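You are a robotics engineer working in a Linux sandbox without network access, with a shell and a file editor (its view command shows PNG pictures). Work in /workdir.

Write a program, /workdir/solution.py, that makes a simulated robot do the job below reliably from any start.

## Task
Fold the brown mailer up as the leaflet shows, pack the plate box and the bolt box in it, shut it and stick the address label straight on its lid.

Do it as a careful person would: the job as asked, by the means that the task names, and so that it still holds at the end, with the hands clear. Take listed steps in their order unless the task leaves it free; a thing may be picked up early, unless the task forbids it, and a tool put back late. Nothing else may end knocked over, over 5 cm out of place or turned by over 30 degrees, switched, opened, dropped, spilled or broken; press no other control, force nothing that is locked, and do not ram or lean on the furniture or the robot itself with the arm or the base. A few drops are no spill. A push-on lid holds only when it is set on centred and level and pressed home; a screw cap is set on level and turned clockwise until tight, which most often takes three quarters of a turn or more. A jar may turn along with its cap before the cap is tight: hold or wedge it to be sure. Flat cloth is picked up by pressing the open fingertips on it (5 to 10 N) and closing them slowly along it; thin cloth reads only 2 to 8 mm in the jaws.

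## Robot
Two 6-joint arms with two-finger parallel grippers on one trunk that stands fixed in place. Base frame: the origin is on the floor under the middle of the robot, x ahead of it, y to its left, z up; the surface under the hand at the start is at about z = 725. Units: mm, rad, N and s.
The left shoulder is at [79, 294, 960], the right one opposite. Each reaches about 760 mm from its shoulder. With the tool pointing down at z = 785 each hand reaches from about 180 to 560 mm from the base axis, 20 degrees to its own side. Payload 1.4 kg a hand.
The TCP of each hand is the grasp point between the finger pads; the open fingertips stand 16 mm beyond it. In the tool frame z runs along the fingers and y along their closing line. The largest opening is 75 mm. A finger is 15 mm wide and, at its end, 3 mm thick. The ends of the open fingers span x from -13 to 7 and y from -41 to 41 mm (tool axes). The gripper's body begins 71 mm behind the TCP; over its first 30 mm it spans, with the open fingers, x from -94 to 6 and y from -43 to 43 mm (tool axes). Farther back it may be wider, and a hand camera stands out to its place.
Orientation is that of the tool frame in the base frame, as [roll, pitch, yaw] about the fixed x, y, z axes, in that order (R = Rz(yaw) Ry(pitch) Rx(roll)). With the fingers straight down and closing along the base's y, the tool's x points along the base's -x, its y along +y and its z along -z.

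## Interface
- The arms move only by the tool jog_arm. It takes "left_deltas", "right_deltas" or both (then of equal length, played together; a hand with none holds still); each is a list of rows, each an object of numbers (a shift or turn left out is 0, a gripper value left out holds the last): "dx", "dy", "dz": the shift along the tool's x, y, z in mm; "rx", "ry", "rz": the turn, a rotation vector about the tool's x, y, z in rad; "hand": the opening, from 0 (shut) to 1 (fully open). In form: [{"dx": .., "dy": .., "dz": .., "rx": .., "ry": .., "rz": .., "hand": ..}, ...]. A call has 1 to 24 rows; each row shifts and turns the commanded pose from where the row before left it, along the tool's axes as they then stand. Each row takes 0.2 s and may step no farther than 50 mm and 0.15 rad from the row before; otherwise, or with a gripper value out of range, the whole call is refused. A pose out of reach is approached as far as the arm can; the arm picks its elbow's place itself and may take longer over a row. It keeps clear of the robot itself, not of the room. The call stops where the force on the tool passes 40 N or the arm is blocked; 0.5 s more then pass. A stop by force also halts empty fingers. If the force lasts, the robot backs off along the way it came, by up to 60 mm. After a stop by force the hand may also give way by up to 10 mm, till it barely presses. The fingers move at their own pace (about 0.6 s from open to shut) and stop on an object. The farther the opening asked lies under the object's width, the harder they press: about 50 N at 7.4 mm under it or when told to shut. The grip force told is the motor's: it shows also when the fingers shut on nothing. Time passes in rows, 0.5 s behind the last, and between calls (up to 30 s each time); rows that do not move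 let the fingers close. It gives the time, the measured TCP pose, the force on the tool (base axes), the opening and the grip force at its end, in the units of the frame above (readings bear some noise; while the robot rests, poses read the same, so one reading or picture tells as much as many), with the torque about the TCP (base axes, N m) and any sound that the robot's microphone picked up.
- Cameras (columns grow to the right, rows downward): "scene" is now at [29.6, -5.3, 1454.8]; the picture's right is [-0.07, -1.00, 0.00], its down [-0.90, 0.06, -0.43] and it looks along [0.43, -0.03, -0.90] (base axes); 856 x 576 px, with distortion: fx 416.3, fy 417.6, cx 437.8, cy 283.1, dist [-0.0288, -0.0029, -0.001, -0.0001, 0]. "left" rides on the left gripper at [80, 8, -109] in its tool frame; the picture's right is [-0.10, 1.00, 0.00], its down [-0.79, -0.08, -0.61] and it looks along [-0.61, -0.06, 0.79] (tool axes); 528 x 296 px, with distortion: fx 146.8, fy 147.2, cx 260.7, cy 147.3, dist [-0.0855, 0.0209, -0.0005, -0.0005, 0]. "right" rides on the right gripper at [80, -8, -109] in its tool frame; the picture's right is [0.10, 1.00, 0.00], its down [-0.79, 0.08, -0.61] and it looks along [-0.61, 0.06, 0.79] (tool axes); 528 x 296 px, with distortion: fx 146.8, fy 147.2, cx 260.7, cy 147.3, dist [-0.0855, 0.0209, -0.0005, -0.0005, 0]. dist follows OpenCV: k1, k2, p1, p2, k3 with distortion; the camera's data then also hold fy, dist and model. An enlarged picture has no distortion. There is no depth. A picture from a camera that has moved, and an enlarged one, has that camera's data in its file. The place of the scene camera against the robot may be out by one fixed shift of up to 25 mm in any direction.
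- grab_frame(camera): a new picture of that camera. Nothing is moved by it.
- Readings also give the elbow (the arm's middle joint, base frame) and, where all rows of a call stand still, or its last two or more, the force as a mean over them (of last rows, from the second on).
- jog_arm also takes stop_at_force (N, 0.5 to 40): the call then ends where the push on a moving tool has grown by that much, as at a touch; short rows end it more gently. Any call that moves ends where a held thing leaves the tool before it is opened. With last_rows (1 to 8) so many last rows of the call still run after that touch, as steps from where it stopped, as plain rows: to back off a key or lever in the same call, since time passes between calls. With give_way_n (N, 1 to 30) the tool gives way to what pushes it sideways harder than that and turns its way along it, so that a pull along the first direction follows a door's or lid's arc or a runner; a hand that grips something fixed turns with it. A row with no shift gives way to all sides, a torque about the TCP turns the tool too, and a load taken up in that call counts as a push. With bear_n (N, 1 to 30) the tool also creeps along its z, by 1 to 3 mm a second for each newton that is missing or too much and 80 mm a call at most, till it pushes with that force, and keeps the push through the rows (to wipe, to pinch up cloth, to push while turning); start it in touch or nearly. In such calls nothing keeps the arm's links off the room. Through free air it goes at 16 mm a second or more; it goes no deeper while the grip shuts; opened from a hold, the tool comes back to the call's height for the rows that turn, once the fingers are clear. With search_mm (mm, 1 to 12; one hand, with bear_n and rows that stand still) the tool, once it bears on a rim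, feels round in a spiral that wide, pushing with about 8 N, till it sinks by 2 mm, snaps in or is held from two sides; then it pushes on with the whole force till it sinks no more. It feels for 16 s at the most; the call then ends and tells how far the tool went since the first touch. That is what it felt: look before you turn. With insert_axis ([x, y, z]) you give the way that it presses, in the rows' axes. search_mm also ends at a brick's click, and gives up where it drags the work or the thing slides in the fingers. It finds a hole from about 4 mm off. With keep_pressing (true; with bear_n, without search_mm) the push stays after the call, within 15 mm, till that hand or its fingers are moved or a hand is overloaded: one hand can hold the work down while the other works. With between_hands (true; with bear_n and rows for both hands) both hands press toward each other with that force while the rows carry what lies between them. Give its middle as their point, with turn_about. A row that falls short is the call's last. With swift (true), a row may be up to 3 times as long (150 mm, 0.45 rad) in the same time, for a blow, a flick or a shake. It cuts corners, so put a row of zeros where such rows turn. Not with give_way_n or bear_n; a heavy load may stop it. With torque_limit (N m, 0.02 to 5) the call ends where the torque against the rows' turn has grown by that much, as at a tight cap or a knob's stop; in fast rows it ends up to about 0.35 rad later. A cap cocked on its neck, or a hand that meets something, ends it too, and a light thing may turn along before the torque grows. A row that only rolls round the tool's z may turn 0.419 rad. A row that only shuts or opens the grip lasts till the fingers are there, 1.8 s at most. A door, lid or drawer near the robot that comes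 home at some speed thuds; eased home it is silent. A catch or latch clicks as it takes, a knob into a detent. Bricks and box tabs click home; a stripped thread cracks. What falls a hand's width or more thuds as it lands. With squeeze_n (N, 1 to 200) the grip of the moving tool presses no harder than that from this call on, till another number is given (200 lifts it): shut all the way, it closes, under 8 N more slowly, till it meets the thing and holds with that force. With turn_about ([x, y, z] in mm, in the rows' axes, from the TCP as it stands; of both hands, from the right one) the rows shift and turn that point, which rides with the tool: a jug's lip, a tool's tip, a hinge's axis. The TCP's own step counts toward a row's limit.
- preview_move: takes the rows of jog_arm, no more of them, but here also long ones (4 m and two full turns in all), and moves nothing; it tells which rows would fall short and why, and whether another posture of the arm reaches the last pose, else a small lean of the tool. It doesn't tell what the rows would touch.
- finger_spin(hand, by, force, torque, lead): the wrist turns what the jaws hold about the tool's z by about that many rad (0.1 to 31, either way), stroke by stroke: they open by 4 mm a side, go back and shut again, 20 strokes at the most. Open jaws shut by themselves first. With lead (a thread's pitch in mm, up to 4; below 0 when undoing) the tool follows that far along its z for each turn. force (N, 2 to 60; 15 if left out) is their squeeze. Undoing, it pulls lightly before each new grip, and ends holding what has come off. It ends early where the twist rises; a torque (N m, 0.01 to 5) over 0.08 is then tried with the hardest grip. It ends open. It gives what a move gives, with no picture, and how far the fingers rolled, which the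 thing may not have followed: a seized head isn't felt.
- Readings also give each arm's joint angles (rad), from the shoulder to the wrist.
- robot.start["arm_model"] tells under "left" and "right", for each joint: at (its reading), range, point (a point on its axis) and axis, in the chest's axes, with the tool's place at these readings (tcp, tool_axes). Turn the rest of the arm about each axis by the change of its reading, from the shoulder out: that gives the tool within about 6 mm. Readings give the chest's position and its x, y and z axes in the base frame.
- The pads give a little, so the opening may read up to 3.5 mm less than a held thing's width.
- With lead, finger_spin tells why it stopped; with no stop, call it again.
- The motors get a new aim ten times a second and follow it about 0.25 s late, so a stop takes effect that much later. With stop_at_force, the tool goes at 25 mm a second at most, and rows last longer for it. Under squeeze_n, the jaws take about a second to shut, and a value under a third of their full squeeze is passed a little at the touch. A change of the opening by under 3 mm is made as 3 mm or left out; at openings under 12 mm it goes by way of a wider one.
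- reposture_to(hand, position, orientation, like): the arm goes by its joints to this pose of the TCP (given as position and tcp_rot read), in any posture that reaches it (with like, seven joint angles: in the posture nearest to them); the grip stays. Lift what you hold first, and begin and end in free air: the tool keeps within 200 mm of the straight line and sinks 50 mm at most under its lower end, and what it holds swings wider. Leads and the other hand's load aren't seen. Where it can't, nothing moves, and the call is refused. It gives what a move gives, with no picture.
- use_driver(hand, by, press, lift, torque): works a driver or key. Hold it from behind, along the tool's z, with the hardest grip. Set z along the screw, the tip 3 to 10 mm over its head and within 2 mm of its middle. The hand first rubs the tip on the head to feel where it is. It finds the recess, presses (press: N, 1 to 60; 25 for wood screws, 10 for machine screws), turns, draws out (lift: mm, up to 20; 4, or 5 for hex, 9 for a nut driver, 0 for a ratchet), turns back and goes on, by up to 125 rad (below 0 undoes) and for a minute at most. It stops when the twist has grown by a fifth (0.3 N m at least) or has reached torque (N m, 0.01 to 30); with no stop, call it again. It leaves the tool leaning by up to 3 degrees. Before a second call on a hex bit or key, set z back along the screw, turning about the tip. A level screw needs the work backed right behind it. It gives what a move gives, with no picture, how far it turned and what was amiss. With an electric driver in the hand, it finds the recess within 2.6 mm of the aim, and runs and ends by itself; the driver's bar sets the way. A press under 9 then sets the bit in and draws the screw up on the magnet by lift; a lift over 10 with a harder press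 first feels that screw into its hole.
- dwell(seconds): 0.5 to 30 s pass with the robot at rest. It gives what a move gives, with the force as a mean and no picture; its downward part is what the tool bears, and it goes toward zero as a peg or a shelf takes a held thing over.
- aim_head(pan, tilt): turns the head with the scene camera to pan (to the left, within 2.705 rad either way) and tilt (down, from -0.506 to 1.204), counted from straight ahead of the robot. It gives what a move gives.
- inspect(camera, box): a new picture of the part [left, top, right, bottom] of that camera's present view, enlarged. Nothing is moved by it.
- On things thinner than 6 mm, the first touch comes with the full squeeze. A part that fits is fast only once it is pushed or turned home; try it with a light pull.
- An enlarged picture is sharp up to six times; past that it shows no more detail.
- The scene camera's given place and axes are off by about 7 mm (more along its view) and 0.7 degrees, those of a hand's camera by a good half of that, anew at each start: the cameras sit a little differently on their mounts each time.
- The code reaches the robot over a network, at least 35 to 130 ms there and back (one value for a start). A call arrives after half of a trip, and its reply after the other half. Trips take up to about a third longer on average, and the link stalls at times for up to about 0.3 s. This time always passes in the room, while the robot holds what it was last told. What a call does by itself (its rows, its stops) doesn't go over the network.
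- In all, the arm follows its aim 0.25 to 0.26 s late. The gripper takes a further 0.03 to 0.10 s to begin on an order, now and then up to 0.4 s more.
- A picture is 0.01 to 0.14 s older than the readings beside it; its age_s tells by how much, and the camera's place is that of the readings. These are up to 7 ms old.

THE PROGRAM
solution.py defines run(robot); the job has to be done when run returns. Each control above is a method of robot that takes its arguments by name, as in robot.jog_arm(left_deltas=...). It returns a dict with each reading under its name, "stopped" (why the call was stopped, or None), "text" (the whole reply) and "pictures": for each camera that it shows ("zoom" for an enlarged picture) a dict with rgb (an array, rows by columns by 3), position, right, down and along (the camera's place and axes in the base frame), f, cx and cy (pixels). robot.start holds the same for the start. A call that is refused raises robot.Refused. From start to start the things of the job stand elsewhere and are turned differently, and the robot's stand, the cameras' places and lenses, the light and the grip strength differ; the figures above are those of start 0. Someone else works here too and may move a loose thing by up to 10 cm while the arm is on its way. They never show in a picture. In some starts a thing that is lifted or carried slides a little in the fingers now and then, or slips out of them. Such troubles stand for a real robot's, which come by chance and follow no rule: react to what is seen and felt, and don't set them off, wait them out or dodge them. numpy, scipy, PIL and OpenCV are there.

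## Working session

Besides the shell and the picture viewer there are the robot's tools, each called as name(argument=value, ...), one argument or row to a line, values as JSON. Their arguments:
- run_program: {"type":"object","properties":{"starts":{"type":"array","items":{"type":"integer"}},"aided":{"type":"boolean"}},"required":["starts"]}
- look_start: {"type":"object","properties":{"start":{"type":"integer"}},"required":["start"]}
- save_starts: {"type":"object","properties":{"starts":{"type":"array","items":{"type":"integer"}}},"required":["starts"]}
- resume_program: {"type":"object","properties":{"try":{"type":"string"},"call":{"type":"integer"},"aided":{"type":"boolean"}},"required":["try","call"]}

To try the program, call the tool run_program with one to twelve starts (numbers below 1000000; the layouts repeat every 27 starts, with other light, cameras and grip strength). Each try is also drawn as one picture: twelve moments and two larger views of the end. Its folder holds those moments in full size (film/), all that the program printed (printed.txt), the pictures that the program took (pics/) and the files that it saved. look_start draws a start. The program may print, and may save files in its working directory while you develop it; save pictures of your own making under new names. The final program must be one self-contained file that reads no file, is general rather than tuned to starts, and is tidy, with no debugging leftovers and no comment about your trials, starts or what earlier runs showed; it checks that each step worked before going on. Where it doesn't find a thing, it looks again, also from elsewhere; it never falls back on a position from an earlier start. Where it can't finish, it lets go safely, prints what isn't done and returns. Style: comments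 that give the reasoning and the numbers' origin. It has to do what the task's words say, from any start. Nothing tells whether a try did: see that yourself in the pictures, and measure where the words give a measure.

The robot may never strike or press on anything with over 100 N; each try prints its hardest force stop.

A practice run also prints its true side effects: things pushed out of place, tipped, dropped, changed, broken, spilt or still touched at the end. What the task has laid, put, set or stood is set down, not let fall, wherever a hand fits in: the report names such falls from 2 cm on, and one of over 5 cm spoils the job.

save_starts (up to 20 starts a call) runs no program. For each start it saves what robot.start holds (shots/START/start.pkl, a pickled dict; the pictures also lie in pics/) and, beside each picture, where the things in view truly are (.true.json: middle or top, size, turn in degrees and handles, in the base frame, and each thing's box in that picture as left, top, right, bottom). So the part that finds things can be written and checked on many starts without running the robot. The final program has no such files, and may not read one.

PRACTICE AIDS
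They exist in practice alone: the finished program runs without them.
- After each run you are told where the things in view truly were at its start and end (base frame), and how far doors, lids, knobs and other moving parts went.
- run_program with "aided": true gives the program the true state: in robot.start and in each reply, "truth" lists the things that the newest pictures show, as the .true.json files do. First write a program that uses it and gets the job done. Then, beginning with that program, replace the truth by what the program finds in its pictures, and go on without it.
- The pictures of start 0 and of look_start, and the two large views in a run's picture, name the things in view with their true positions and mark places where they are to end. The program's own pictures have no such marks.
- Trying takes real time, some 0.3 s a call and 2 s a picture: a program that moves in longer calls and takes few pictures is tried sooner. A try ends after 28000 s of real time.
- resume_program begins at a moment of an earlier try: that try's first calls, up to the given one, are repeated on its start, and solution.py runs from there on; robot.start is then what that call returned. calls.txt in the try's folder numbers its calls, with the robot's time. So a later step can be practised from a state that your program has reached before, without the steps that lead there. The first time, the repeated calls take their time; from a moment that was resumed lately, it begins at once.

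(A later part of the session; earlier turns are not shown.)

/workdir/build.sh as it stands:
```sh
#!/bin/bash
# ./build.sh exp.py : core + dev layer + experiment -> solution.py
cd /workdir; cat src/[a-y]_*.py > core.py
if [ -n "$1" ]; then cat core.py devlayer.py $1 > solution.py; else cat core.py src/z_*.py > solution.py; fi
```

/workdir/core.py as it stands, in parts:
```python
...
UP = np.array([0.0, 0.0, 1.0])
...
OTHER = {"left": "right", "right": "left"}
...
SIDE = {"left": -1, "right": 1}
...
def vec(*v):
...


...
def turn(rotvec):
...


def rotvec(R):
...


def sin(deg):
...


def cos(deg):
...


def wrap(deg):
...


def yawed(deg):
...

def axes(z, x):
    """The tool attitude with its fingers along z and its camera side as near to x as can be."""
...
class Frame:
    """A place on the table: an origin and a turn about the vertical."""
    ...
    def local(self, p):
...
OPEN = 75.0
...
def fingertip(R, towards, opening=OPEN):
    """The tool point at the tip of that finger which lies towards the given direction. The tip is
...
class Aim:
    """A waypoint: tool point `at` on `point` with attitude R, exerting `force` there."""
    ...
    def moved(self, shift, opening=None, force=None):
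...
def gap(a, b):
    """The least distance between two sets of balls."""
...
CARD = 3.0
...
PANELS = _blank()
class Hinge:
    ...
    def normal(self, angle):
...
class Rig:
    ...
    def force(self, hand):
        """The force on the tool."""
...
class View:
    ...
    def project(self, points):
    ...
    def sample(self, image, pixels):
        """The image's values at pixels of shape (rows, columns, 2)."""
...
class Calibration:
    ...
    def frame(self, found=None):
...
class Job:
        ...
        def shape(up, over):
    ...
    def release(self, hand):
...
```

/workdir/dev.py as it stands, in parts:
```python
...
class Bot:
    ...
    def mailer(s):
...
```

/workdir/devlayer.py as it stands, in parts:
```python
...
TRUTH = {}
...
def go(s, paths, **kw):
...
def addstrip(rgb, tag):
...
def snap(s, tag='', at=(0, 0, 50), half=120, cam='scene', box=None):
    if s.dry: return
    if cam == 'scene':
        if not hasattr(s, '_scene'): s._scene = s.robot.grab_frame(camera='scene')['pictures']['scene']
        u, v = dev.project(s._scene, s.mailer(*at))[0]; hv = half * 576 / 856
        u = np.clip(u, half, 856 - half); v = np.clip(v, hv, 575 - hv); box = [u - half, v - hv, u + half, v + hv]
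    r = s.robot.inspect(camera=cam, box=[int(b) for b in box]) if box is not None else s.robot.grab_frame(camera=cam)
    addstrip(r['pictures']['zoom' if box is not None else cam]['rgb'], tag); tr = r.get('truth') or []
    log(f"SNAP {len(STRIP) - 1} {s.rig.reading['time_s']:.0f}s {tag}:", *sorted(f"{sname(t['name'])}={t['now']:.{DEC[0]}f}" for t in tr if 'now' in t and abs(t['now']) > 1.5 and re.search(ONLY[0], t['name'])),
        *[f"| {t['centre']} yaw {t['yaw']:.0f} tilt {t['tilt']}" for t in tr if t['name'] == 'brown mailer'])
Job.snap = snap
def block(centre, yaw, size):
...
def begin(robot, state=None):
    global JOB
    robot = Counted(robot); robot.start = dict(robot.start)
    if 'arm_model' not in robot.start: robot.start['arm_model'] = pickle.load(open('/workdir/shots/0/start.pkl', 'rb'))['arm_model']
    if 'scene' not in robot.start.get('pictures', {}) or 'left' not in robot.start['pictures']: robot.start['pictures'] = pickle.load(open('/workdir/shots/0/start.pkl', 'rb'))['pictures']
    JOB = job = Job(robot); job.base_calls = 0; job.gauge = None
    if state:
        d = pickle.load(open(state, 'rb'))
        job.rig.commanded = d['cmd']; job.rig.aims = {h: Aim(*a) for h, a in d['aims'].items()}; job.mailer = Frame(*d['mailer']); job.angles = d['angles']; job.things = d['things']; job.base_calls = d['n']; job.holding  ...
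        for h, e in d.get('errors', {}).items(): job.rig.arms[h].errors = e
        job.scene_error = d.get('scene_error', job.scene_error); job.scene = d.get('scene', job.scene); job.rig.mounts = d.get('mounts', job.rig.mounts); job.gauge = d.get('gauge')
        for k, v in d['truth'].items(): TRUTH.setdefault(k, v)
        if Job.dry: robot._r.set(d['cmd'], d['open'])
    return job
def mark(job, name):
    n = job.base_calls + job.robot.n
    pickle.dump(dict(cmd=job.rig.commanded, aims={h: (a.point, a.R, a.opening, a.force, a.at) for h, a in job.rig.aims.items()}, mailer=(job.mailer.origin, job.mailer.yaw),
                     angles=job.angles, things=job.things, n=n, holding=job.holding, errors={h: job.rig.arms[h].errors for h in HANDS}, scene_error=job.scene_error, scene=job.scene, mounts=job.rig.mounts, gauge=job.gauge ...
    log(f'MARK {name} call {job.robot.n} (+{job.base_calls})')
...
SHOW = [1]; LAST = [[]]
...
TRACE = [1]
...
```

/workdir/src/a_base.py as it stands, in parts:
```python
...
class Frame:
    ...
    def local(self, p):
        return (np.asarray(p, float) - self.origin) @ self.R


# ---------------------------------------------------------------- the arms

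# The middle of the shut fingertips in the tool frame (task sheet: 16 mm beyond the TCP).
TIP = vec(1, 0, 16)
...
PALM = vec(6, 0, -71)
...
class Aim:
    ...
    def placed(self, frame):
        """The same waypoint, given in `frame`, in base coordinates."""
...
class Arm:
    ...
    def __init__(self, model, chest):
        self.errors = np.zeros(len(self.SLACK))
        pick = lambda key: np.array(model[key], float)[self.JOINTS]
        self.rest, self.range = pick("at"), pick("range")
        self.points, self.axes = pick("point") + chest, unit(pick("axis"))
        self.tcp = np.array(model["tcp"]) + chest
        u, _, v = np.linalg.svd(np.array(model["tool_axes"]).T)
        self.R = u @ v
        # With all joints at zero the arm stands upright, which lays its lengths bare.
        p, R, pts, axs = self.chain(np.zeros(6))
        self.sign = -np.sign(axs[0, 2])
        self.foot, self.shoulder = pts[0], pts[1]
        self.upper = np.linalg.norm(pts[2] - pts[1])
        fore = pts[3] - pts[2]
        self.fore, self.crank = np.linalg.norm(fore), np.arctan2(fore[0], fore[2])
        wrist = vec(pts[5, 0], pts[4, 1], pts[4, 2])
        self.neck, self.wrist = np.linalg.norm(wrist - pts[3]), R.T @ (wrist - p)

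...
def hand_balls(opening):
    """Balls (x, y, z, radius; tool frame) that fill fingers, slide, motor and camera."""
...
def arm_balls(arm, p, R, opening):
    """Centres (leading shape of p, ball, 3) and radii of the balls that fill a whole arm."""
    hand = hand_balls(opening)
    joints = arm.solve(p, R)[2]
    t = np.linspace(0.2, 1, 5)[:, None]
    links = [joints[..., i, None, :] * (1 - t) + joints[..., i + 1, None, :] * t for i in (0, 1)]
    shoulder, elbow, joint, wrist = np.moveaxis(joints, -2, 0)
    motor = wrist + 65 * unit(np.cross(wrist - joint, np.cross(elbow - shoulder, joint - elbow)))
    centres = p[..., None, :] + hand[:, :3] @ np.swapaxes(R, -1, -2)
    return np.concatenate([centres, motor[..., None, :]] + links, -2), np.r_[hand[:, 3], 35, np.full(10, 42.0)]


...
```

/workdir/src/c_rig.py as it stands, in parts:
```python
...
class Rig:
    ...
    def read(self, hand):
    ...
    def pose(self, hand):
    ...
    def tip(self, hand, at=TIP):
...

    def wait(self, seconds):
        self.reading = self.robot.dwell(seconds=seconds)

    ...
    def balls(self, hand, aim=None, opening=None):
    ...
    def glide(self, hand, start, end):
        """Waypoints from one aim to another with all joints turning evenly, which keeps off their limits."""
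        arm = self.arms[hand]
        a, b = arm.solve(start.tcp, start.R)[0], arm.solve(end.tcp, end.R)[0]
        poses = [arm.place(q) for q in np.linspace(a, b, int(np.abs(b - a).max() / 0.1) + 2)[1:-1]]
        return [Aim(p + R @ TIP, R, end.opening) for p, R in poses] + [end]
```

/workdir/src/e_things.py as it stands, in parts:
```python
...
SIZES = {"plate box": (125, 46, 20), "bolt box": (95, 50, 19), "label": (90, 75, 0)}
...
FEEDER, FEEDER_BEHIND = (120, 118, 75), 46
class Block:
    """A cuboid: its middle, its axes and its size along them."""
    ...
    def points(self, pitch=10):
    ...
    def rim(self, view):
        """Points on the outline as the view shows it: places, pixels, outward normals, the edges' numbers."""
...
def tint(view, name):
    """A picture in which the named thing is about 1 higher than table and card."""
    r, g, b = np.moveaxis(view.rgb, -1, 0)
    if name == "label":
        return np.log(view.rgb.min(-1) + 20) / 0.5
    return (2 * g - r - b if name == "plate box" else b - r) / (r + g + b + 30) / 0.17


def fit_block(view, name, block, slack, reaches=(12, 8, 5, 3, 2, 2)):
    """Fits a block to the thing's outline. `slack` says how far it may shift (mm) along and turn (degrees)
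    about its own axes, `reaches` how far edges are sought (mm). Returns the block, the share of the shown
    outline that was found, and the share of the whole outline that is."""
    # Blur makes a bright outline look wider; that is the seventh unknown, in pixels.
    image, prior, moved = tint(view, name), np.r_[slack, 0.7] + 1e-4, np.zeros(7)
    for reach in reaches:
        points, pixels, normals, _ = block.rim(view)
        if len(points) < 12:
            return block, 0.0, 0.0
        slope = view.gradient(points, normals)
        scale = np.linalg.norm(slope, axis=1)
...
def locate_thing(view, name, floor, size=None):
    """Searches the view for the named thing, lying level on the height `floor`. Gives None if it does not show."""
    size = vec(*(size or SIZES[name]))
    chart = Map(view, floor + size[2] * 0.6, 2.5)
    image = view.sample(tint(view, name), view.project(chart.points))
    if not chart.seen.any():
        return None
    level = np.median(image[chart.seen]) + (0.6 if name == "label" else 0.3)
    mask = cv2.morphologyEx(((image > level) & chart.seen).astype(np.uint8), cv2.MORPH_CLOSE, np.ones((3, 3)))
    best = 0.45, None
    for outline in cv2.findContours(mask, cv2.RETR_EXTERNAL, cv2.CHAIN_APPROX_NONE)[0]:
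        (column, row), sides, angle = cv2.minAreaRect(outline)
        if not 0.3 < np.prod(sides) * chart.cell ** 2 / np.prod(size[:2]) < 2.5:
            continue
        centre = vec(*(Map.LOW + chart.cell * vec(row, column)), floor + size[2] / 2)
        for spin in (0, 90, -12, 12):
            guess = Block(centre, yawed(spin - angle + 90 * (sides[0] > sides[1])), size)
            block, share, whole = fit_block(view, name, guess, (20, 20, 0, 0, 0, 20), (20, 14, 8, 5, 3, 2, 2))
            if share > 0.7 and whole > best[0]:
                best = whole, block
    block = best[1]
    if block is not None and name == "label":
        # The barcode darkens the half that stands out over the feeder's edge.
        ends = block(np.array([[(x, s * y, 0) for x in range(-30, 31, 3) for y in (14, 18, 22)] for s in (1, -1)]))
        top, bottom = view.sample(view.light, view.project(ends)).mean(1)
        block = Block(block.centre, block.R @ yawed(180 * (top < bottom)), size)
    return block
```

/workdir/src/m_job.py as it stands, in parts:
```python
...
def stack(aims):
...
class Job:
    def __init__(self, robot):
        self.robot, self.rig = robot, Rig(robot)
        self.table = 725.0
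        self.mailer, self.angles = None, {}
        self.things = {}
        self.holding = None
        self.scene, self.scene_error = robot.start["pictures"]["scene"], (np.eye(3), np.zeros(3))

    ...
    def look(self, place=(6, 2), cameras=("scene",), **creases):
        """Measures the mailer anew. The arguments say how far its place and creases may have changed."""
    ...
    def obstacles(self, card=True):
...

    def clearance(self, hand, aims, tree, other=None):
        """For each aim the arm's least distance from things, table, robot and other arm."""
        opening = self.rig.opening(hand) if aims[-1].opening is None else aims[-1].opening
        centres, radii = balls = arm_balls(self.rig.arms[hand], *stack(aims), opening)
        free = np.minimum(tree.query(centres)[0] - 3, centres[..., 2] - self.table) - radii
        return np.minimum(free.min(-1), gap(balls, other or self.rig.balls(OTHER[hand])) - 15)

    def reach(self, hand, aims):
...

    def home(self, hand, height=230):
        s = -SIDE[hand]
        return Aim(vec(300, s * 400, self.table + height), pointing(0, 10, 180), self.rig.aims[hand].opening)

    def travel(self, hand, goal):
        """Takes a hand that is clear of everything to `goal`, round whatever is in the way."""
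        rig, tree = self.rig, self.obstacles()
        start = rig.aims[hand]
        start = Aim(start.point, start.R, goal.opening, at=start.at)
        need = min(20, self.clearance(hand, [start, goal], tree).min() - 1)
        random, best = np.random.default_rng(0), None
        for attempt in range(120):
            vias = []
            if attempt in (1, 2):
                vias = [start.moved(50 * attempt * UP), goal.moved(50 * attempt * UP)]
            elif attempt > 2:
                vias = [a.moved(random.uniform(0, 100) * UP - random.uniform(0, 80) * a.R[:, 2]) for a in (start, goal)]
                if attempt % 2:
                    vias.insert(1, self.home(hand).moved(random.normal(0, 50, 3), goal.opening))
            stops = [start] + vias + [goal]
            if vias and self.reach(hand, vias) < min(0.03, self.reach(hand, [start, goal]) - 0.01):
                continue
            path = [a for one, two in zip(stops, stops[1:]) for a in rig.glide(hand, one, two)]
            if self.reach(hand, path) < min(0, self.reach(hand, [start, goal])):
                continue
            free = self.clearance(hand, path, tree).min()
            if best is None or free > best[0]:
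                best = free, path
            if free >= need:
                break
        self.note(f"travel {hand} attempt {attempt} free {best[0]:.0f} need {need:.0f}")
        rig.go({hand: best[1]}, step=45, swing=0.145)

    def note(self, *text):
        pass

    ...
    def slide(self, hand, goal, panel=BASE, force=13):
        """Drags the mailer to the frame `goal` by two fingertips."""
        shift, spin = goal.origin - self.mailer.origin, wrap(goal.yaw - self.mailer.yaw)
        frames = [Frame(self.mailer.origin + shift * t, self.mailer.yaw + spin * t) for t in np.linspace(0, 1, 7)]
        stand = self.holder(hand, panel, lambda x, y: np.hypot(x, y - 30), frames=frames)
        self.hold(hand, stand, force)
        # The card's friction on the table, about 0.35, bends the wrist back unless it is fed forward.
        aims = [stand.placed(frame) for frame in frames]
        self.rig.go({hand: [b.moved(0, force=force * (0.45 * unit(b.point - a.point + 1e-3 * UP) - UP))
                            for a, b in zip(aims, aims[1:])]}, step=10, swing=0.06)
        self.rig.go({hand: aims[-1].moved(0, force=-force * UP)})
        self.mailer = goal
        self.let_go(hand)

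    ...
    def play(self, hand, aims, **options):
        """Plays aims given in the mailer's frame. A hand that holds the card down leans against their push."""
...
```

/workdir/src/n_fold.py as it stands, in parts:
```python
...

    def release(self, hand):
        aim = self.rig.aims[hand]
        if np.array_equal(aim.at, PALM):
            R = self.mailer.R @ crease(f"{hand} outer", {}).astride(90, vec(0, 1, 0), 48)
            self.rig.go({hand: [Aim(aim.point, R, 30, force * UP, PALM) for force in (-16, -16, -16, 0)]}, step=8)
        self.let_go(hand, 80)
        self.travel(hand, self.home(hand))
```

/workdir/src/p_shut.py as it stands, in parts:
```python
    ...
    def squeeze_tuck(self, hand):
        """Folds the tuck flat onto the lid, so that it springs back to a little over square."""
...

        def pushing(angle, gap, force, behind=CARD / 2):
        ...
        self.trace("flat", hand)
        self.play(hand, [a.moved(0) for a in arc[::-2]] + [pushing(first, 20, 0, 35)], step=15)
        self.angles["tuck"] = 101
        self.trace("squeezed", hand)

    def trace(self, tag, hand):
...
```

```bash
cd /workdir && python3 - <<'EOF'
s=open('src/e_things.py').read()
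s=s.replace('''            if share > 0.7 and whole > best[0]:
                best = whole, block
    block = best[1]
    if block is not None and name == "label":
        # The barcode darkens the half that stands out over the feeder's edge.
        ends = block(np.array([[(x, s * y, 0) for x in range(-30, 31, 3) for y in (14, 18, 22)] for s in (1, -1)]))
        top, bottom = view.sample(view.light, view.project(ends)).mean(1)
        block = Block(block.centre, block.R @ yawed(180 * (top < bottom)), size)
    return block
''','''            if name == "label":
                block = upright_label(view, block)
            if block is not None and share > 0.7 and whole > best[0]:
                best = whole, block
    return best[1]


def upright_label(view, block):
    """Turns the block so that its y runs from the barcode to the address; None if it has no barcode."""
    bands = block(np.array([[(x, y, 0) for x in range(-28, 29, 2) for y in ys] for ys in ((-22, -18, -14), (14, 18, 22), (-35, -34, -33))]))
    low, high, margin = view.sample(view.light, view.project(bands)).mean(1)
    # The barcode is half black, the band opposite to it nearly blank.
    if abs(high - low) < 0.15 or min(low, high) > margin - 0.15:
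        return None
    return Block(block.centre, block.R @ yawed(180 * (high < low)), block.size)
''')
open('src/e_things.py','w').write(s)
s=open('src/m_job.py').read()
s=s.replace("        self.things = {}\n","        self.blocks, self.things = {}, {}\n")
open('src/m_job.py','w').write(s)
s=open('src/c_rig.py').read()
s=s.replace('''    def wait(self, seconds):''','''    def settle(self, hand, aim):
        """Goes to an aim in free air and makes up for sag and friction. Gives a function that does so for
        other aims nearby."""
        shift, spin = np.zeros(3), np.zeros(3)
        mend = lambda a: Aim(a.point + shift, turn(spin) @ a.R, a.opening, a.force, a.at)
        for _ in range(4):
            self.go({hand: mend(aim)}, step=15)
            miss, twist = aim.point - self.tip(hand, aim.at), rotvec(aim.R @ self.pose(hand)[1].T)
            if np.linalg.norm(miss) < 1.2 and np.linalg.norm(twist) < 0.012:
                break
            shift, spin = np.clip(shift + 0.8 * miss, -15, 15), np.clip(spin + 0.8 * twist, -0.08, 0.08)
        return mend

    def wait(self, seconds):''')
open('src/c_rig.py','w').write(s)
open('src/o_pack.py','w').write('''
    # ------------------------------------------------------------ packing

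    def remember(self, name, block):
        self.blocks[name], self.things[name] = block, block.points()
        if name == "label":
            self.things["feeder"] = Block(block(0, FEEDER_BEHIND, -FEEDER[2] / 2), block.R, FEEDER).points()

    def survey(self, names):
        """Finds the named things with the scene camera, moving the arms out of its way as need be."""
        missing = list(names)
        for aside in (None, 400, 150, 540):
            for hand in {"right" if name == "label" else "left" for name in missing if aside}:
                self.travel(hand, self.home(hand, aside))
            view = self.view("scene")
            for name in list(missing):
                floor = self.table + FEEDER[2] * (name == "label")
                block = locate_thing(view, name, floor)
                if block is not None:
                    block, share, _ = fit_block(self.view("scene", block.points()), name, block, (5, 5, 0, 0, 0, 3), (6, 4, 3, 2, 2))
                    self.note(f"survey {name} {block.centre} {block.yaw:.1f} share {share:.2f}")
                    self.remember(name, block)
                    missing.remove(name)
            if not missing:
                break
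        return missing

    def lowering(self, name, size):
        """The box's way into the mailer, as (middle, attitude) in the mailer's frame. The fingers are too
        thick to stand between a box and a wall, so the first box goes to the back wall tilted."""
        x, tilt, ys = {"plate box": (-20, 18, (0, 8, 25, 34, 34)), "bolt box": (30, -3, (-6, -12, -19, -19, -19))}[name]
        floor = CARD + size[1] / 2 * sin(abs(tilt)) + size[2] / 2 * cos(tilt)
        return [(vec(x, y, floor + up), turn(vec(np.radians(tilt), 0, 0))) for y, up in zip(ys, (80, 35, 6, 3, -1.5))]

    def choose_grip(self, hand, name):
        """The grip (an aim in the box's own axes) and the box's turn in the mailer that leave most room."""
        block, best = self.blocks[name], (-np.inf,)
        tree, way = self.obstacles(), self.lowering(name, block.size)
        for lean, end, along in itertools.product(range(-40, 41, 10), (0, 180), (-20, -10, 0, 10, 20)):
            R = yawed(end) @ axes(vec(sin(lean), 0, -cos(lean)), vec(1, 0, 0))
            grip = Aim((along, 0, 5 - block.size[2] / 2), R, block.size[1] + 22, at=fingertip(R, UP) * (1, 0, 1))
            picks = [Aim(block(grip.point) + up * UP, block.R @ R, grip.opening, at=grip.at) for up in (0, 60)]
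            room = min(self.clearance(hand, picks, tree, table=False).min(), 100 * self.reach(hand, picks))
            for flip in (0, 180):
                puts = [Aim(p + Q @ yawed(flip) @ grip.point, Q @ yawed(flip) @ R, block.size[1] + 4, at=grip.at) for p, Q in way]
                rooms = room, self.room(hand, puts, ("lid", "tuck", "left wing", "right wing")), 4 * self.room(hand, puts, PANELS) + 20
                score = sum(min(r, 25) + 4 * min(r - 10, 0) for r in rooms) - 0.2 * abs(along) - 0.15 * abs(lean)
                if score > best[0]:
                    best = score, grip, yawed(flip), rooms, (lean, end, along, flip)
        self.note("grip", best[4], np.array(best[3]))
        return best[1:3]

    def pack(self, hand, name):
        rig = self.rig
        for _ in range(4):
            del self.things[name]
            block, (grip, flip) = self.blocks[name], self.choose_grip(hand, name)
            self.things[name] = block.points()
            on = lambda block, up: Aim(block(grip.point) + up * UP, block.R @ grip.R, grip.opening, at=grip.at)
            self.travel(hand, on(block, 50))
            mend = rig.settle(hand, on(block, 50))
            view = self.view(hand)
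            seen, share, whole = fit_block(view, name, block, (8, 8, 0, 0, 0, 4))
            self.note(f"hover {(seen.centre - block.centre) * 10} {seen.yaw - block.yaw:.1f} share {share:.2f} {whole:.2f}")
            self.seen_block(view, seen)
            if share > 0.7:
                break
        del self.things[name]
        rig.go({hand: [mend(on(seen, 20)), mend(on(seen, 0))]}, step=10)
        rig.go({hand: [rig.aims[hand].moved(0, 0)] * 6}, squeeze_n=20)
        self.trace("gripped", hand)
        p, R = rig.pose(hand)
        held = Block((seen.centre - p) @ R * (1, 0, 1), grip.R.T, seen.size)
        rig.go({hand: rig.aims[hand].moved(45 * UP)}, step=10)
        self.trace("lifted", hand)

        def carrying(p, Q):
            return Aim(self.mailer(p), self.mailer.R @ Q @ flip @ held.R.T, 0, at=held.centre)
        way = self.lowering(name, held.size)
        self.travel(hand, carrying(*way[0]).moved(15 * UP))
        p, R = rig.pose(hand)
        view = self.view(hand)
        seen, share, whole = fit_block(view, name, Block(p + R @ held.centre, R @ held.R, held.size), (8, 1, 3, 1, 5, 1))
        self.note(f"held {held.centre * 10} {(seen.centre - p) @ R * 10} {np.degrees(rotvec(held.R.T @ R.T @ seen.R))} share {share:.2f} {whole:.2f}")
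        self.seen_block(view, seen)
        mend = rig.settle(hand, carrying(*way[1]))
        rig.go({hand: [mend(carrying(*pose)) for pose in way[2:]]}, step=5)
        self.trace(f"down {self.mailer.local(rig.tip(hand, held.centre))}", hand)
        rig.go({hand: [rig.aims[hand].moved(0, held.size[1] + 6)] * 3}, squeeze_n=200)
        self.trace("open", hand)
        last = rig.aims[hand]
        rig.go({hand: [last.moved(-25 * last.R @ held.R[:, 2] * -1), mend(carrying(*way[0])).moved(0, last.opening)]}, step=10)
        self.remember(name, Block(self.mailer(*way[-1][0][:2], CARD + held.size[2] / 2), self.mailer.R, held.size))
        self.trace("out", hand)

    def seen_block(self, view, block):
        pass
''')
s=open('src/m_job.py').read()
s=s.replace('''    def clearance(self, hand, aims, tree, other=None):''','''    def clearance(self, hand, aims, tree, table=True):''')
s=s.replace('''centres[..., 2] - self.table) - radii
        return np.minimum(free.min(-1), gap(balls, other or self.rig.balls(OTHER[hand])) - 15)''','''centres[..., 2] - self.table + 20 * (not table)) - radii
        return np.minimum(free.min(-1), gap(balls, self.rig.balls(OTHER[hand])) - 15)''')
s=s.replace('''    def home(self, hand, height=230):
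        s = -SIDE[hand]
        return Aim(vec(300, s * 400, self.table + height), pointing''','''    def home(self, hand, aside=400):
        return Aim(vec(300, -SIDE[hand] * aside, self.table + 230), pointing''')
open('src/m_job.py','w').write(s)
s=open('src/p_shut.py').read()
s=s.replace('''        self.play(hand, [a.moved(0) for a in arc[::-2]] + [pushing(first, 20, 0, 35)], step=15)
''','''        wide = Aim(shut.point + 15 * hinge.raised, R, OPEN, at=shut.at)
        self.play(hand, [wide] * 3 + [wide.moved(40 * hinge.flat + 10 * hinge.raised), wide.moved(70 * hinge.flat + 10 * hinge.raised)], step=15)
''')
open('src/p_shut.py','w').write(s)
s=open('devlayer.py').read()
s=s.replace("job.things = d['things'];","job.things = d['things']; job.blocks = {k: Block(*v) for k, v in d.get('blocks', {}).items()};")
s=s.replace("things=job.things, n=n","things=job.things, blocks={k: (b.centre, b.R, b.size) for k, b in job.blocks.items()}, n=n")
s=s.replace('''if t['name'] == 'brown mailer'])
Job.snap''','''if t['name'] == 'brown mailer'],
        *[f"| {t['name'][:5]} {Frame(TRUTH['brown mailer']['centre'], TRUTH['brown mailer']['yaw']).local(t['centre'])} {wrap(2 * (t['yaw'] - TRUTH['brown mailer']['yaw'])) / 2:.1f} t{t.get('tilt')}" for t in tr if t['name'] in WATCH])
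WATCH = []
Job.snap''')
s+='''
def seen_block(job, view, block):
    if not SHOW[0] or job.dry: return
    im = np.ascontiguousarray(view.rgb.astype('uint8')); k = 960 / im.shape[1]; im = cv2.resize(im, None, fx=k, fy=k, interpolation=cv2.INTER_CUBIC)
    for p in block.rim(view)[1]: cv2.circle(im, tuple(np.round(((p + .5) * k - .5) * 8).astype(int)), 12, (255, 0, 0), -1, cv2.LINE_AA, 3)
    addstrip(im, 'block')
Job.seen_block = seen_block
if Job.dry:
    fit_block = lambda view, name, block, *a: (block, 1.0, 1.0)
    def dry_survey(job, names):
        for n in names:
            t = TRUTH['address label' if n == 'label' else n]; job.remember(n, Block(t['centre'], yawed(t['yaw']), SIZES[n]))
        return []
    Job.survey = dry_survey
'''
open('devlayer.py','w').write(s)
EOF
sed -i 's/last.moved(-25 \* last.R @ held.R\[:, 2\] \* -1)/last.moved(25 * last.R @ held.R[:, 2])/' src/o_pack.py
cat > exp.py <<'EOF'
@guarded
def run(robot):
    job = begin(robot, '/workdir/runs/085_start10/latched.pkl'); rig = job.rig; TRACE[0] = 1; DEC[0] = 0; ONLY[0] = 'lid$|back wall|front wall'; WATCH[:] = ['plate box', 'bolt box']
    job.release('right')
    job.look(place=(6, 3))
    job.slide('right', Frame((375, 20, 725), -90))
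    home(job)
    job.look(place=(10, 5))
    job.survey(['plate box', 'bolt box', 'label'])
    mark(job, 'surveyed')
    job.pack('left', 'plate box')
    mark(job, 'plate')
    job.pack('left', 'bolt box')
    home(job); job.snap('packed')
    mark(job, 'packed')
EOF
./build.sh exp.py && python3 dry.py 10 'WARN|holder|attempt [0-9][0-9]|NEAR|pusher|grip ' ; python3 t7.py | awk -F'|' '{print $3}' | tr '\n' ';'
```

```text
dry ok 37 calls 88 s; cpu 8.0
WARN travel:1065 right margin 0.08 cmd 0.11 gap 339
   holder right free 2 apart 281 w 62 at [ -1. -25.   3.] z [  0.   2. -10.] x [ -0. -10.  -2.]
   travel right attempt 34 free 3 need 3
WARN travel:1065 right margin 0.07 cmd 0.10 gap 254
WARN travel:1065 right margin 0.08 cmd 0.10 gap 256
   grip (-10, 0, 0, 180) [26.  4. 25.]
   grip (-10, 0, -20, 180) [25.  2. 27.]
   travel left attempt 17 free 20 need 20
WARN travel:1065 left margin 0.06 cmd 0.13 gap 284
   travel left attempt 119 free 12 need 14
WARN travel:1065 left margin 0.06 cmd 0.08 gap 217
   travel left attempt 119 free 1 need 9
WARN travel:1065 left margin 0.03 cmd 0.03 gap 215
NEAR let_go right tuck 3 1120
NEAR pack left back 4 1499
NEAR pack left lid 3 1499
NEAR settle left tuck 2 456
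NEAR pack left tuck 4 1497
NEAR pack left right top 4 1497
NEAR pack left right inner 4 1497
NEAR pack left plate box 10 1499
NEAR pack left front 4 1499
 0.9 13,-3,-0.7; 1.0 14,-2,-0.1; 1.0 -2,-5,-0.7; 1.0 0,-17,-0.3; 1.0 -11,-6,0.7; 1.0 15,-11,-0.1; 0.9 10,-10,-0.4; 0.0 ---; 0.1 ---; 1.0 -1,5,-1.0; 0.0 ---; 0.0 ---; 0.8 ---; 0.6 ---; 0.2 ---; 0.0 ---; 1.0 -5,-9,-0.8; 0.0 ---; 0.7 12,1,-1.0; 0.0 ---; 0.8 11,-9,0.2; 0.1 ---; 1.0 1,-16,0.5; 0.0 ---; 0.0 ---; 0.0 ---; 0.2 ---;;
```

```bash
cd /workdir && python3 - <<'EOF'
s=open('src/a_base.py').read()
s=s.replace('''        self.errors = np.zeros(len(self.SLACK))
''','''        self.errors = np.zeros(len(self.SLACK))
        self.load = np.zeros((0, 4))       # balls that fill what the hand carries
''').replace("    hand = hand_balls(opening)\n    joints","    hand = np.vstack([hand_balls(opening), arm.load])\n    joints")
open('src/a_base.py','w').write(s)
s=open('src/m_job.py').read()
s=s.replace('''vias = [a.moved(random.uniform(0, 100) * UP - random.uniform(0, 80) * a.R[:, 2]) for a in (start, goal)]''','''vias = [a.moved(random.uniform(-1, 1, 3) * attempt * (0.7, 0.7, 0) + random.uniform(0, 100) * UP - random.uniform(0, 80) * a.R[:, 2])
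                        for a in (start, goal)]''')
open('src/m_job.py','w').write(s)
s=open('src/o_pack.py').read()
s=s.replace('''        self.travel(hand, carrying(*way[0]).moved(15 * UP))
''','''        rig.arms[hand].load = np.array([(*p, 5) for p in held.points(20)])
        self.travel(hand, carrying(*way[0]).moved(15 * UP))
        rig.arms[hand].load = np.zeros((0, 4))
''')
open('src/o_pack.py','w').write(s)
EOF
sed -i 's/Frame((375, 20, 725), -90)/Frame((380, 10, 725), -70)/' exp.py; ./build.sh exp.py && python3 dry.py 10 'holder|attempt [0-9][0-9]|NEAR|pusher|grip '
```

```text
   travel right attempt 11 free 27 need 20
   holder right free 2 apart 281 w 62 at [ -1. -25.   3.] z [  0.   2. -10.] x [ -0. -10.  -2.]
   travel right attempt 20 free 3 need 3
NEAR let_go right lid -4 1122
NEAR let_go right tuck -11 1122/workdir/solution.py:31: RuntimeWarning: invalid value encountered in divide
  return v / np.linalg.norm(v, axis=-1, keepdims=True)
Traceback (most recent call last):
  File "/workdir/dry.py", line 31, in <module>
    try: runpy.run_path('/workdir/solution.py')['run'](f); print('dry ok',f.n,'calls',round(f.r['time_s']),'s; cpu',round(time.time()-t,1))
         ~~~~~~~~~~~~~~~~~~~~~~~~~~~~~~~~~~~~~~~~~~~~~^^^
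  File "/workdir/solution.py", line 1719, in run
    if Job.dry: return f(robot)
                       ~^^^^^^^
  File "/workdir/solution.py", line 1751, in run
    job.pack('left', 'plate box')
    ~~~~~~~~^^^^^^^^^^^^^^^^^^^^^
  File "/workdir/solution.py", line 1469, in pack
    block, (grip, flip) = self.blocks[name], self.choose_grip(hand, name)
                                             ~~~~~~~~~~~~~~~~^^^^^^^^^^^^
  File "/workdir/solution.py", line 1458, in choose_grip
    rooms = room, self.room(hand, puts, ("lid", "tuck", "left wing", "right wing")), 4 * self.room(hand, puts, PANELS) + 20
                  ~~~~~~~~~^^^^^^^^^^^^^^^^^^^^^^^^^^^^^^^^^^^^^^^^^^^^^^^^^^^^^^^^
  File "/workdir/solution.py", line 1033, in room
    free = min((tree.query(centres)[0] - radii).min() for centres, radii in balls)
  File "/workdir/solution.py", line 1033, in <genexpr>
    free = min((tree.query(centres)[0] - radii).min() for centres, radii in balls)
                ~~~~~~~~~~^^^^^^^^^
  File "scipy/spatial/_ckdtree.pyx", line 794, in scipy.spatial._ckdtree.cKDTree.query
ValueError: 'x' must be finite, check for nan or inf values
```

```bash
cd /workdir && python3 - <<'EOF'
s=open('src/a_base.py').read()
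s=s.replace("return v / np.linalg.norm(v, axis=-1, keepdims=True)","return v / np.maximum(np.linalg.norm(v, axis=-1, keepdims=True), 1e-12)")
open('src/a_base.py','w').write(s)
s=open('src/n_fold.py').read()
s=s.replace('''    def release(self, hand):''','''    def drag(self, goal):
        """Moves the box to the frame `goal` by the side wall that a hand holds."""
        rig, hand, start = self.rig, self.holding, self.mailer
        here = rig.here(hand, PALM)
        grip = Aim(start.local(here.point), start.R.T @ here.R, rig.aims[hand].opening, -3 * UP, PALM)
        rig.go({hand: [grip.placed(frame) for frame in start.towards(goal)]}, step=15, swing=0.06)
        self.mailer = goal

    def release(self, hand):''').replace("for force in (-16, -16, -16, 0)]","for force in [aim.force[2]] * 3 + [0]]")
open('src/n_fold.py','w').write(s)
s=open('src/a_base.py').read()
s=s.replace('''        return (np.asarray(p, float) - self.origin) @ self.R
''','''        return (np.asarray(p, float) - self.origin) @ self.R

    def towards(self, goal, count=7):
        return [Frame(self.origin + (goal.origin - self.origin) * t, self.yaw + wrap(goal.yaw - self.yaw) * t)
                for t in np.linspace(0, 1, count)]
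''')
open('src/a_base.py','w').write(s)
s=open('src/m_job.py').read()
s=s.replace('''        shift, spin = goal.origin - self.mailer.origin, wrap(goal.yaw - self.mailer.yaw)
        frames = [Frame(self.mailer.origin + shift * t, self.mailer.yaw + spin * t) for t in np.linspace(0, 1, 7)]
''','''        frames = self.mailer.towards(goal)
''')
open('src/m_job.py','w').write(s)
s=open('exp.py').read()
s=s.replace('''    job.release('right')
    job.look(place=(6, 3))
    job.slide('right', Frame((380, 10, 725), -70))
''','''    job.drag(Frame((380, 10, 725), -70))
    job.release('right')
''')
open('exp.py','w').write(s)
EOF
./build.sh exp.py && python3 dry.py 10 'WARN.*-0|holder|attempt [0-9][0-9]|NEAR|pusher|grip '
```

```text
dry ok 32 calls 73 s; cpu 5.9
   grip (-10, 0, 0, 180) [26.  4. 25.]
   travel left attempt 119 free 15 need 20
   grip (-10, 0, -20, 180) [25. 10. 35.]
   travel left attempt 119 free -5 need 14
   travel left attempt 119 free 6 need 9
NEAR pack left back 4 1514
NEAR pack left lid 3 1514
NEAR pack left right top 4 1512
NEAR pack left right inner 4 1512
NEAR pack left plate box 10 1514
NEAR pack left front 4 1514
```

```bash
cd /workdir && python3 - <<'EOF'
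s=open('src/m_job.py').read()
a=s.index('    def travel(self'); b=s.index('    def note(self')
s=s[:a]+'''    def travel(self, hand, goal):
        """Takes a hand that is clear of everything to `goal`. Where something is in the way, three
        waypoints (near the start, halfway, near the goal) are shifted at random till it is passed."""
        rig, tree, random = self.rig, self.obstacles(), np.random.default_rng(0)
        start = Aim(rig.aims[hand].point, rig.aims[hand].R, goal.opening, at=rig.aims[hand].at)
        need = min(20, self.clearance(hand, [start, goal], tree).min() - 1)
        margin = min(0.06, self.reach(hand, [start, goal]) - 0.01)
        direct = rig.glide(hand, start, goal)
        anchors = start, direct[(len(direct) - 1) // 2], goal

        def rate(shifts):
            stops = [start] + [a.moved(shift) for a, shift in zip(anchors, shifts) if shift.any()] + [goal]
            path = [a for one, two in zip(stops, stops[1:]) for a in rig.glide(hand, one, two)]
            lack = np.maximum(need - self.clearance(hand, path, tree), 0) + 300 * np.maximum(margin - rig.margin(hand, *stack(path)), 0)
            return lack.sum() + 3 * lack.max() + 0.01 * np.abs(shifts).sum(), lack.max(), shifts, path
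        best = rate(np.zeros((3, 3)))
        for attempt in range(400):
            if best[1] < 0.5 + attempt / 100:
                break
            change = random.normal((0, 0, 0.5), 1, (3, 3)) * random.choice((10, 30, 60)) * (random.random((3, 1)) < 0.6)
            best = min(best, rate(best[2] * (random.random() > 0.1) + change), key=lambda option: option[0])
        self.note(f"travel {hand} attempt {attempt} lack {best[1]:.0f} need {need:.0f}")
        rig.go({hand: best[3]}, step=45, swing=0.145)

'''+s[b:]
open('src/m_job.py','w').write(s)
s=open('src/c_rig.py').read()
s=s.replace("np.linspace(a, b, int(np.abs(b - a).max() / 0.1) + 2)[1:-1]]","np.linspace(a, b, int(max(np.abs(b - a).max() / 0.1, np.linalg.norm(end.tcp - start.tcp) / 25)) + 2)[1:-1]]")
open('src/c_rig.py','w').write(s)
EOF
./build.sh exp.py && python3 dry.py 10 'WARN.*-0|holder|attempt|pusher|grip '
```

```text
dry ok 32 calls 75 s; cpu 7.1
   travel right attempt 0 lack 0 need 20
   travel left attempt 0 lack 0 need 20
   travel right attempt 0 lack 0 need 20
   grip (-10, 0, 0, 180) [26.  4. 25.]
   travel left attempt 0 lack 0 need 20
   travel left attempt 49 lack 0 need 20
   grip (-10, 0, -20, 180) [25. 10. 35.]
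   travel left attempt 39 lack 0 need 20
   travel left attempt 86 lack 0 need 14
   travel left attempt 70 lack 0 need 9
   travel right attempt 0 lack 0 need 20
```

resume_program(
  try="085_start10",
  call=425,
  aided=true,
)

```text
start 10: the program ran to its end; ended at 929 s after 63 calls; force stops 0; side effects: none; picture: runs/086_start10/film.png
truly, at the start (base frame, mm): brown mailer middle [394.0, 21.0, 726.0], turned -90.0 degrees; plate box middle [336.0, 366.0, 735.0], turned -179.0 degrees; brown mailer inside top [398.0, 21.0, 728.0], turned -90.0 degrees; bolt box middle [536.0, 351.0, 734.0], turned 176.0 degrees; address label middle [570.0, -256.0, 800.0], turned -124.0 degrees; brown mailer left inner wall middle [394.0, 230.0, 726.0], turned to 0.0 degrees (shut 90.0, open 0.0); brown mailer left wall top middle [394.0, 196.0, 726.0], turned to 0.0 degrees (shut 90.0, open 0.0); brown mailer left outer wall middle [394.0, 161.0, 726.0], turned to 0.0 degrees (shut 90.0, open 0.0); brown mailer right front ear middle [302.0, -111.0, 726.0], turned to -0.0 degrees (shut 90.0, open 0.0); brown mailer front wall middle [301.0, 21.0, 726.0], turned to 0.0 degrees (shut 90.0, open 0.0); brown mailer left front ear middle [302.0, 153.0, 726.0], turned to -0.0 degrees (shut 90.0, open 0.0); brown mailer left back ear middle [486.0, 153.0, 726.0], turned to 0.0 degrees (shut 90.0, open 0.0); brown mailer right outer wall middle [394.0, -119.0, 726.0], turned to 0.0 degrees (shut 90.0, open 0.0); brown mailer right wall top middle [393.0, -154.0, 726.0], turned to 0.0 degrees (shut 90.0, open 0.0); brown mailer right inner wall middle [393.0, -188.0, 726.0], turned to 0.0 degrees (shut 90.0, open 0.0); brown mailer right back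 ear middle [485.0, -112.0, 726.0], turned to 0.0 degrees (shut 90.0, open 0.0)
truly, at the end (base frame, mm): brown mailer middle [388.0, 2.0, 726.0], turned -70.0 degrees; plate box middle [411.0, 35.0, 738.0], turned 109.0 degrees; brown mailer inside top [392.0, 3.0, 728.0], turned -70.0 degrees; bolt box middle [382.0, -31.0, 737.0], turned 108.0 degrees; address label middle [570.0, -256.0, 800.0], turned -124.0 degrees; brown mailer left lid wing middle [403.0, 135.0, 850.0], turned to 6.7 degrees (shut 90.0, open 0.0); brown mailer left wall top middle [352.0, 101.0, 790.0], turned to 87.3 degrees (shut 90.0, open 0.0); brown mailer left outer wall middle [351.0, 104.0, 758.0], turned to 89.6 degrees (shut 90.0, open 0.0); brown mailer left inner wall middle [354.0, 97.0, 759.0], turned to 92.0 degrees (shut 90.0, open 0.0); brown mailer left front ear middle [320.0, 89.0, 757.0], turned to 89.5 degrees (shut 90.0, open 0.0); brown mailer right front ear middle [391.0, -109.0, 757.0], turned to 89.5 degrees (shut 90.0, open 0.0); brown mailer right wall top middle [423.0, -98.0, 790.0], turned to 87.7 degrees (shut 90.0, open 0.0); brown mailer right lid wing middle [485.0, -92.0, 850.0], turned to 3.2 degrees (shut 90.0, open 0.0); brown mailer right outer wall middle [424.0, -101.0, 758.0], turned to 89.6 degrees (shut 90.0, open 0.0); label feeder middle [608.0, -281.0, 762.0], turned -124.0 degrees; brown mailer tuck flap middle [447.0, 23.0, 937.0], turned to 0.1 degrees (shut 90.0, open 0.0)
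truly, parts that move: brown mailer left inner wall turns from 90 (shut) to 0 (open) degrees: 0 at the start, 0 to 93.7 on the way, 92 at the end; brown mailer left wall top turns from 90 (shut) to 0 (open) degrees: 0 at the start, 0 to 87.4 on the way, 87.3 at the end; brown mailer left outer wall turns from 90 (shut) to 0 (open) degrees: 0 at the start, 0 to 90.4 on the way, 89.6 at the end; brown mailer right front ear turns from 90 (shut) to 0 (open) degrees: -0 at the start, -0 to 90 on the way, 89.5 at the end; brown mailer front wall turns from 90 (shut) to 0 (open) degrees: 0 at the start, 0 to 89.4 on the way, 89.4 at the end; brown mailer left front ear turns from 90 (shut) to 0 (open) degrees: -0 at the start, -0 to 90 on the way, 89.5 at the end; brown mailer left back ear turns from 90 (shut) to 0 (open) degrees: 0 at the start, 0 to 0 on the way, 0 at the end; brown mailer right outer wall turns from 90 (shut) to 0 (open) degrees: 0 at the start, 0 to 90.4 on the way, 89.6 at the end
```

```bash
cd /workdir && W=210 ./L
```

```text
/workdir/runs/086_start10/
 look share 0.79 moved [ 3 -2.] 0.4 front=89~0.4 back=89~0.7 left front ear=87~1.5 left back ear=92~1.5 left wing=8~1.2 left outer=90~0.5 left top=82~1.5 left inner=97~1.5 right front ear=90~1.5 right back e
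 true Lfe=90 Linner=92 Louter=90 Ltop=87 Lwing=7 Rfe=90 Rinner=92 Router=90 Rtop=88 Rwing=3 | err [-5 6.] 0.4 at [385.0, 0.0, 726.0]
 survey plate box [327 372 735.] 1.1 share 1.00
 survey bolt box [527 358 734.] -3.8 share 1.00
 survey label [ 567 -249 800.] -123.2 share 1.00
MARK surveyed call 11 (+425)
 grip (-10, 180, 0, 0) [26 3 23.]
 hover [-17 37 -0.] 0.1 share 0.86 0.79
SNAP 2 860s gripped w45 F[ 0 -0 1.]: back=91 | [385.0, 0.0 -70 | plate [-362 79 9.] 71.0 t0 | bolt [-278 262 8.] 66.0 t0
SNAP 3 862s lifted w45 F[ 0 1 -3.]: back=91 | [385.0, 0.0 -70 | plate [-362 74 47.] 71.0 t1 | bolt [-278 262 8.] 66.0 t0
 held [ 69 0 103.] [ 81 12 102.] [-0 2 -0.] share 1.00 0.69
SNAP 5 878s down [-23 33 23.] w45 F[-2 -2 -1.]: back=91 front=89 | [385.0, 0.0 -70 | plate [-24 33 19.] 0.0 t19 | bolt [-278 262 8.] 66.0 t0
SNAP 6 879s open w52 F[-1 -2 -0.]: back=90 front=89 | [387.0, 1.0 -70 | plate [-24 33 12.] -1.0 t0 | bolt [-278 260 8.] 66.0 t0
SNAP 7 882s out w52 F[-0 0 -0.]: back=90 front=89 | [388.0, 1.0 -70 | plate [-24 33 12.] -1.0 t0 | bolt [-278 259 8.] 66.0 t0
MARK plate call 35 (+425)
 grip (-10, 180, 20, 0) [26 10 35.]
 hover [15 43 -0.] 0.2 share 1.00 0.91
SNAP 9 900s gripped w49 F[-0 -1 -0.]: back=90 | [388.0, 1.0 -70 | plate [-24 33 12.] -1.0 t0 | bolt [-279 259 9.] 66.0 t0
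SNAP 10 902s lifted w49 F[-0 -1 -2.]: back=90 | [388.0, 1.0 -70 | plate [-24 33 12.] -1.0 t0 | bolt [-280 256 44.] 66.0 t1
 held [255 -0 113.] [267 10 135.] [ 0 -0 0.] share 0.93 0.70
SNAP 12 917s down [ 33 -15 32.] w49 F[2 1 6.]: back=90 front=89 | [388.0, 1.0 -70 | plate [-24 33 12.] -1.0 t0 | bolt [ 29 -16 33.] 0.0 t6
SNAP 13 918s open w56 F[ 3 1 -0.]: back=90 front=89 | [388.0, 2.0 -70 | plate [-23 33 12.] -1.0 t0 | bolt [ 29 -17 11.] -2.0 t0
SNAP 14 920s out w56 F[-1 -0 -0.]: back=90 front=89 | [388.0, 2.0 -70 | plate [-23 33 12.] -1.0 t0 | bolt [ 29 -17 11.] -2.0 t0
SNAP 15 929s packed: | [388.0, 2.0 -70 | plate [-23 33 12.] -1.0 t0 | bolt [ 29 -17 11.] -2.0 t0
MARK packed call 63 (+425)
```

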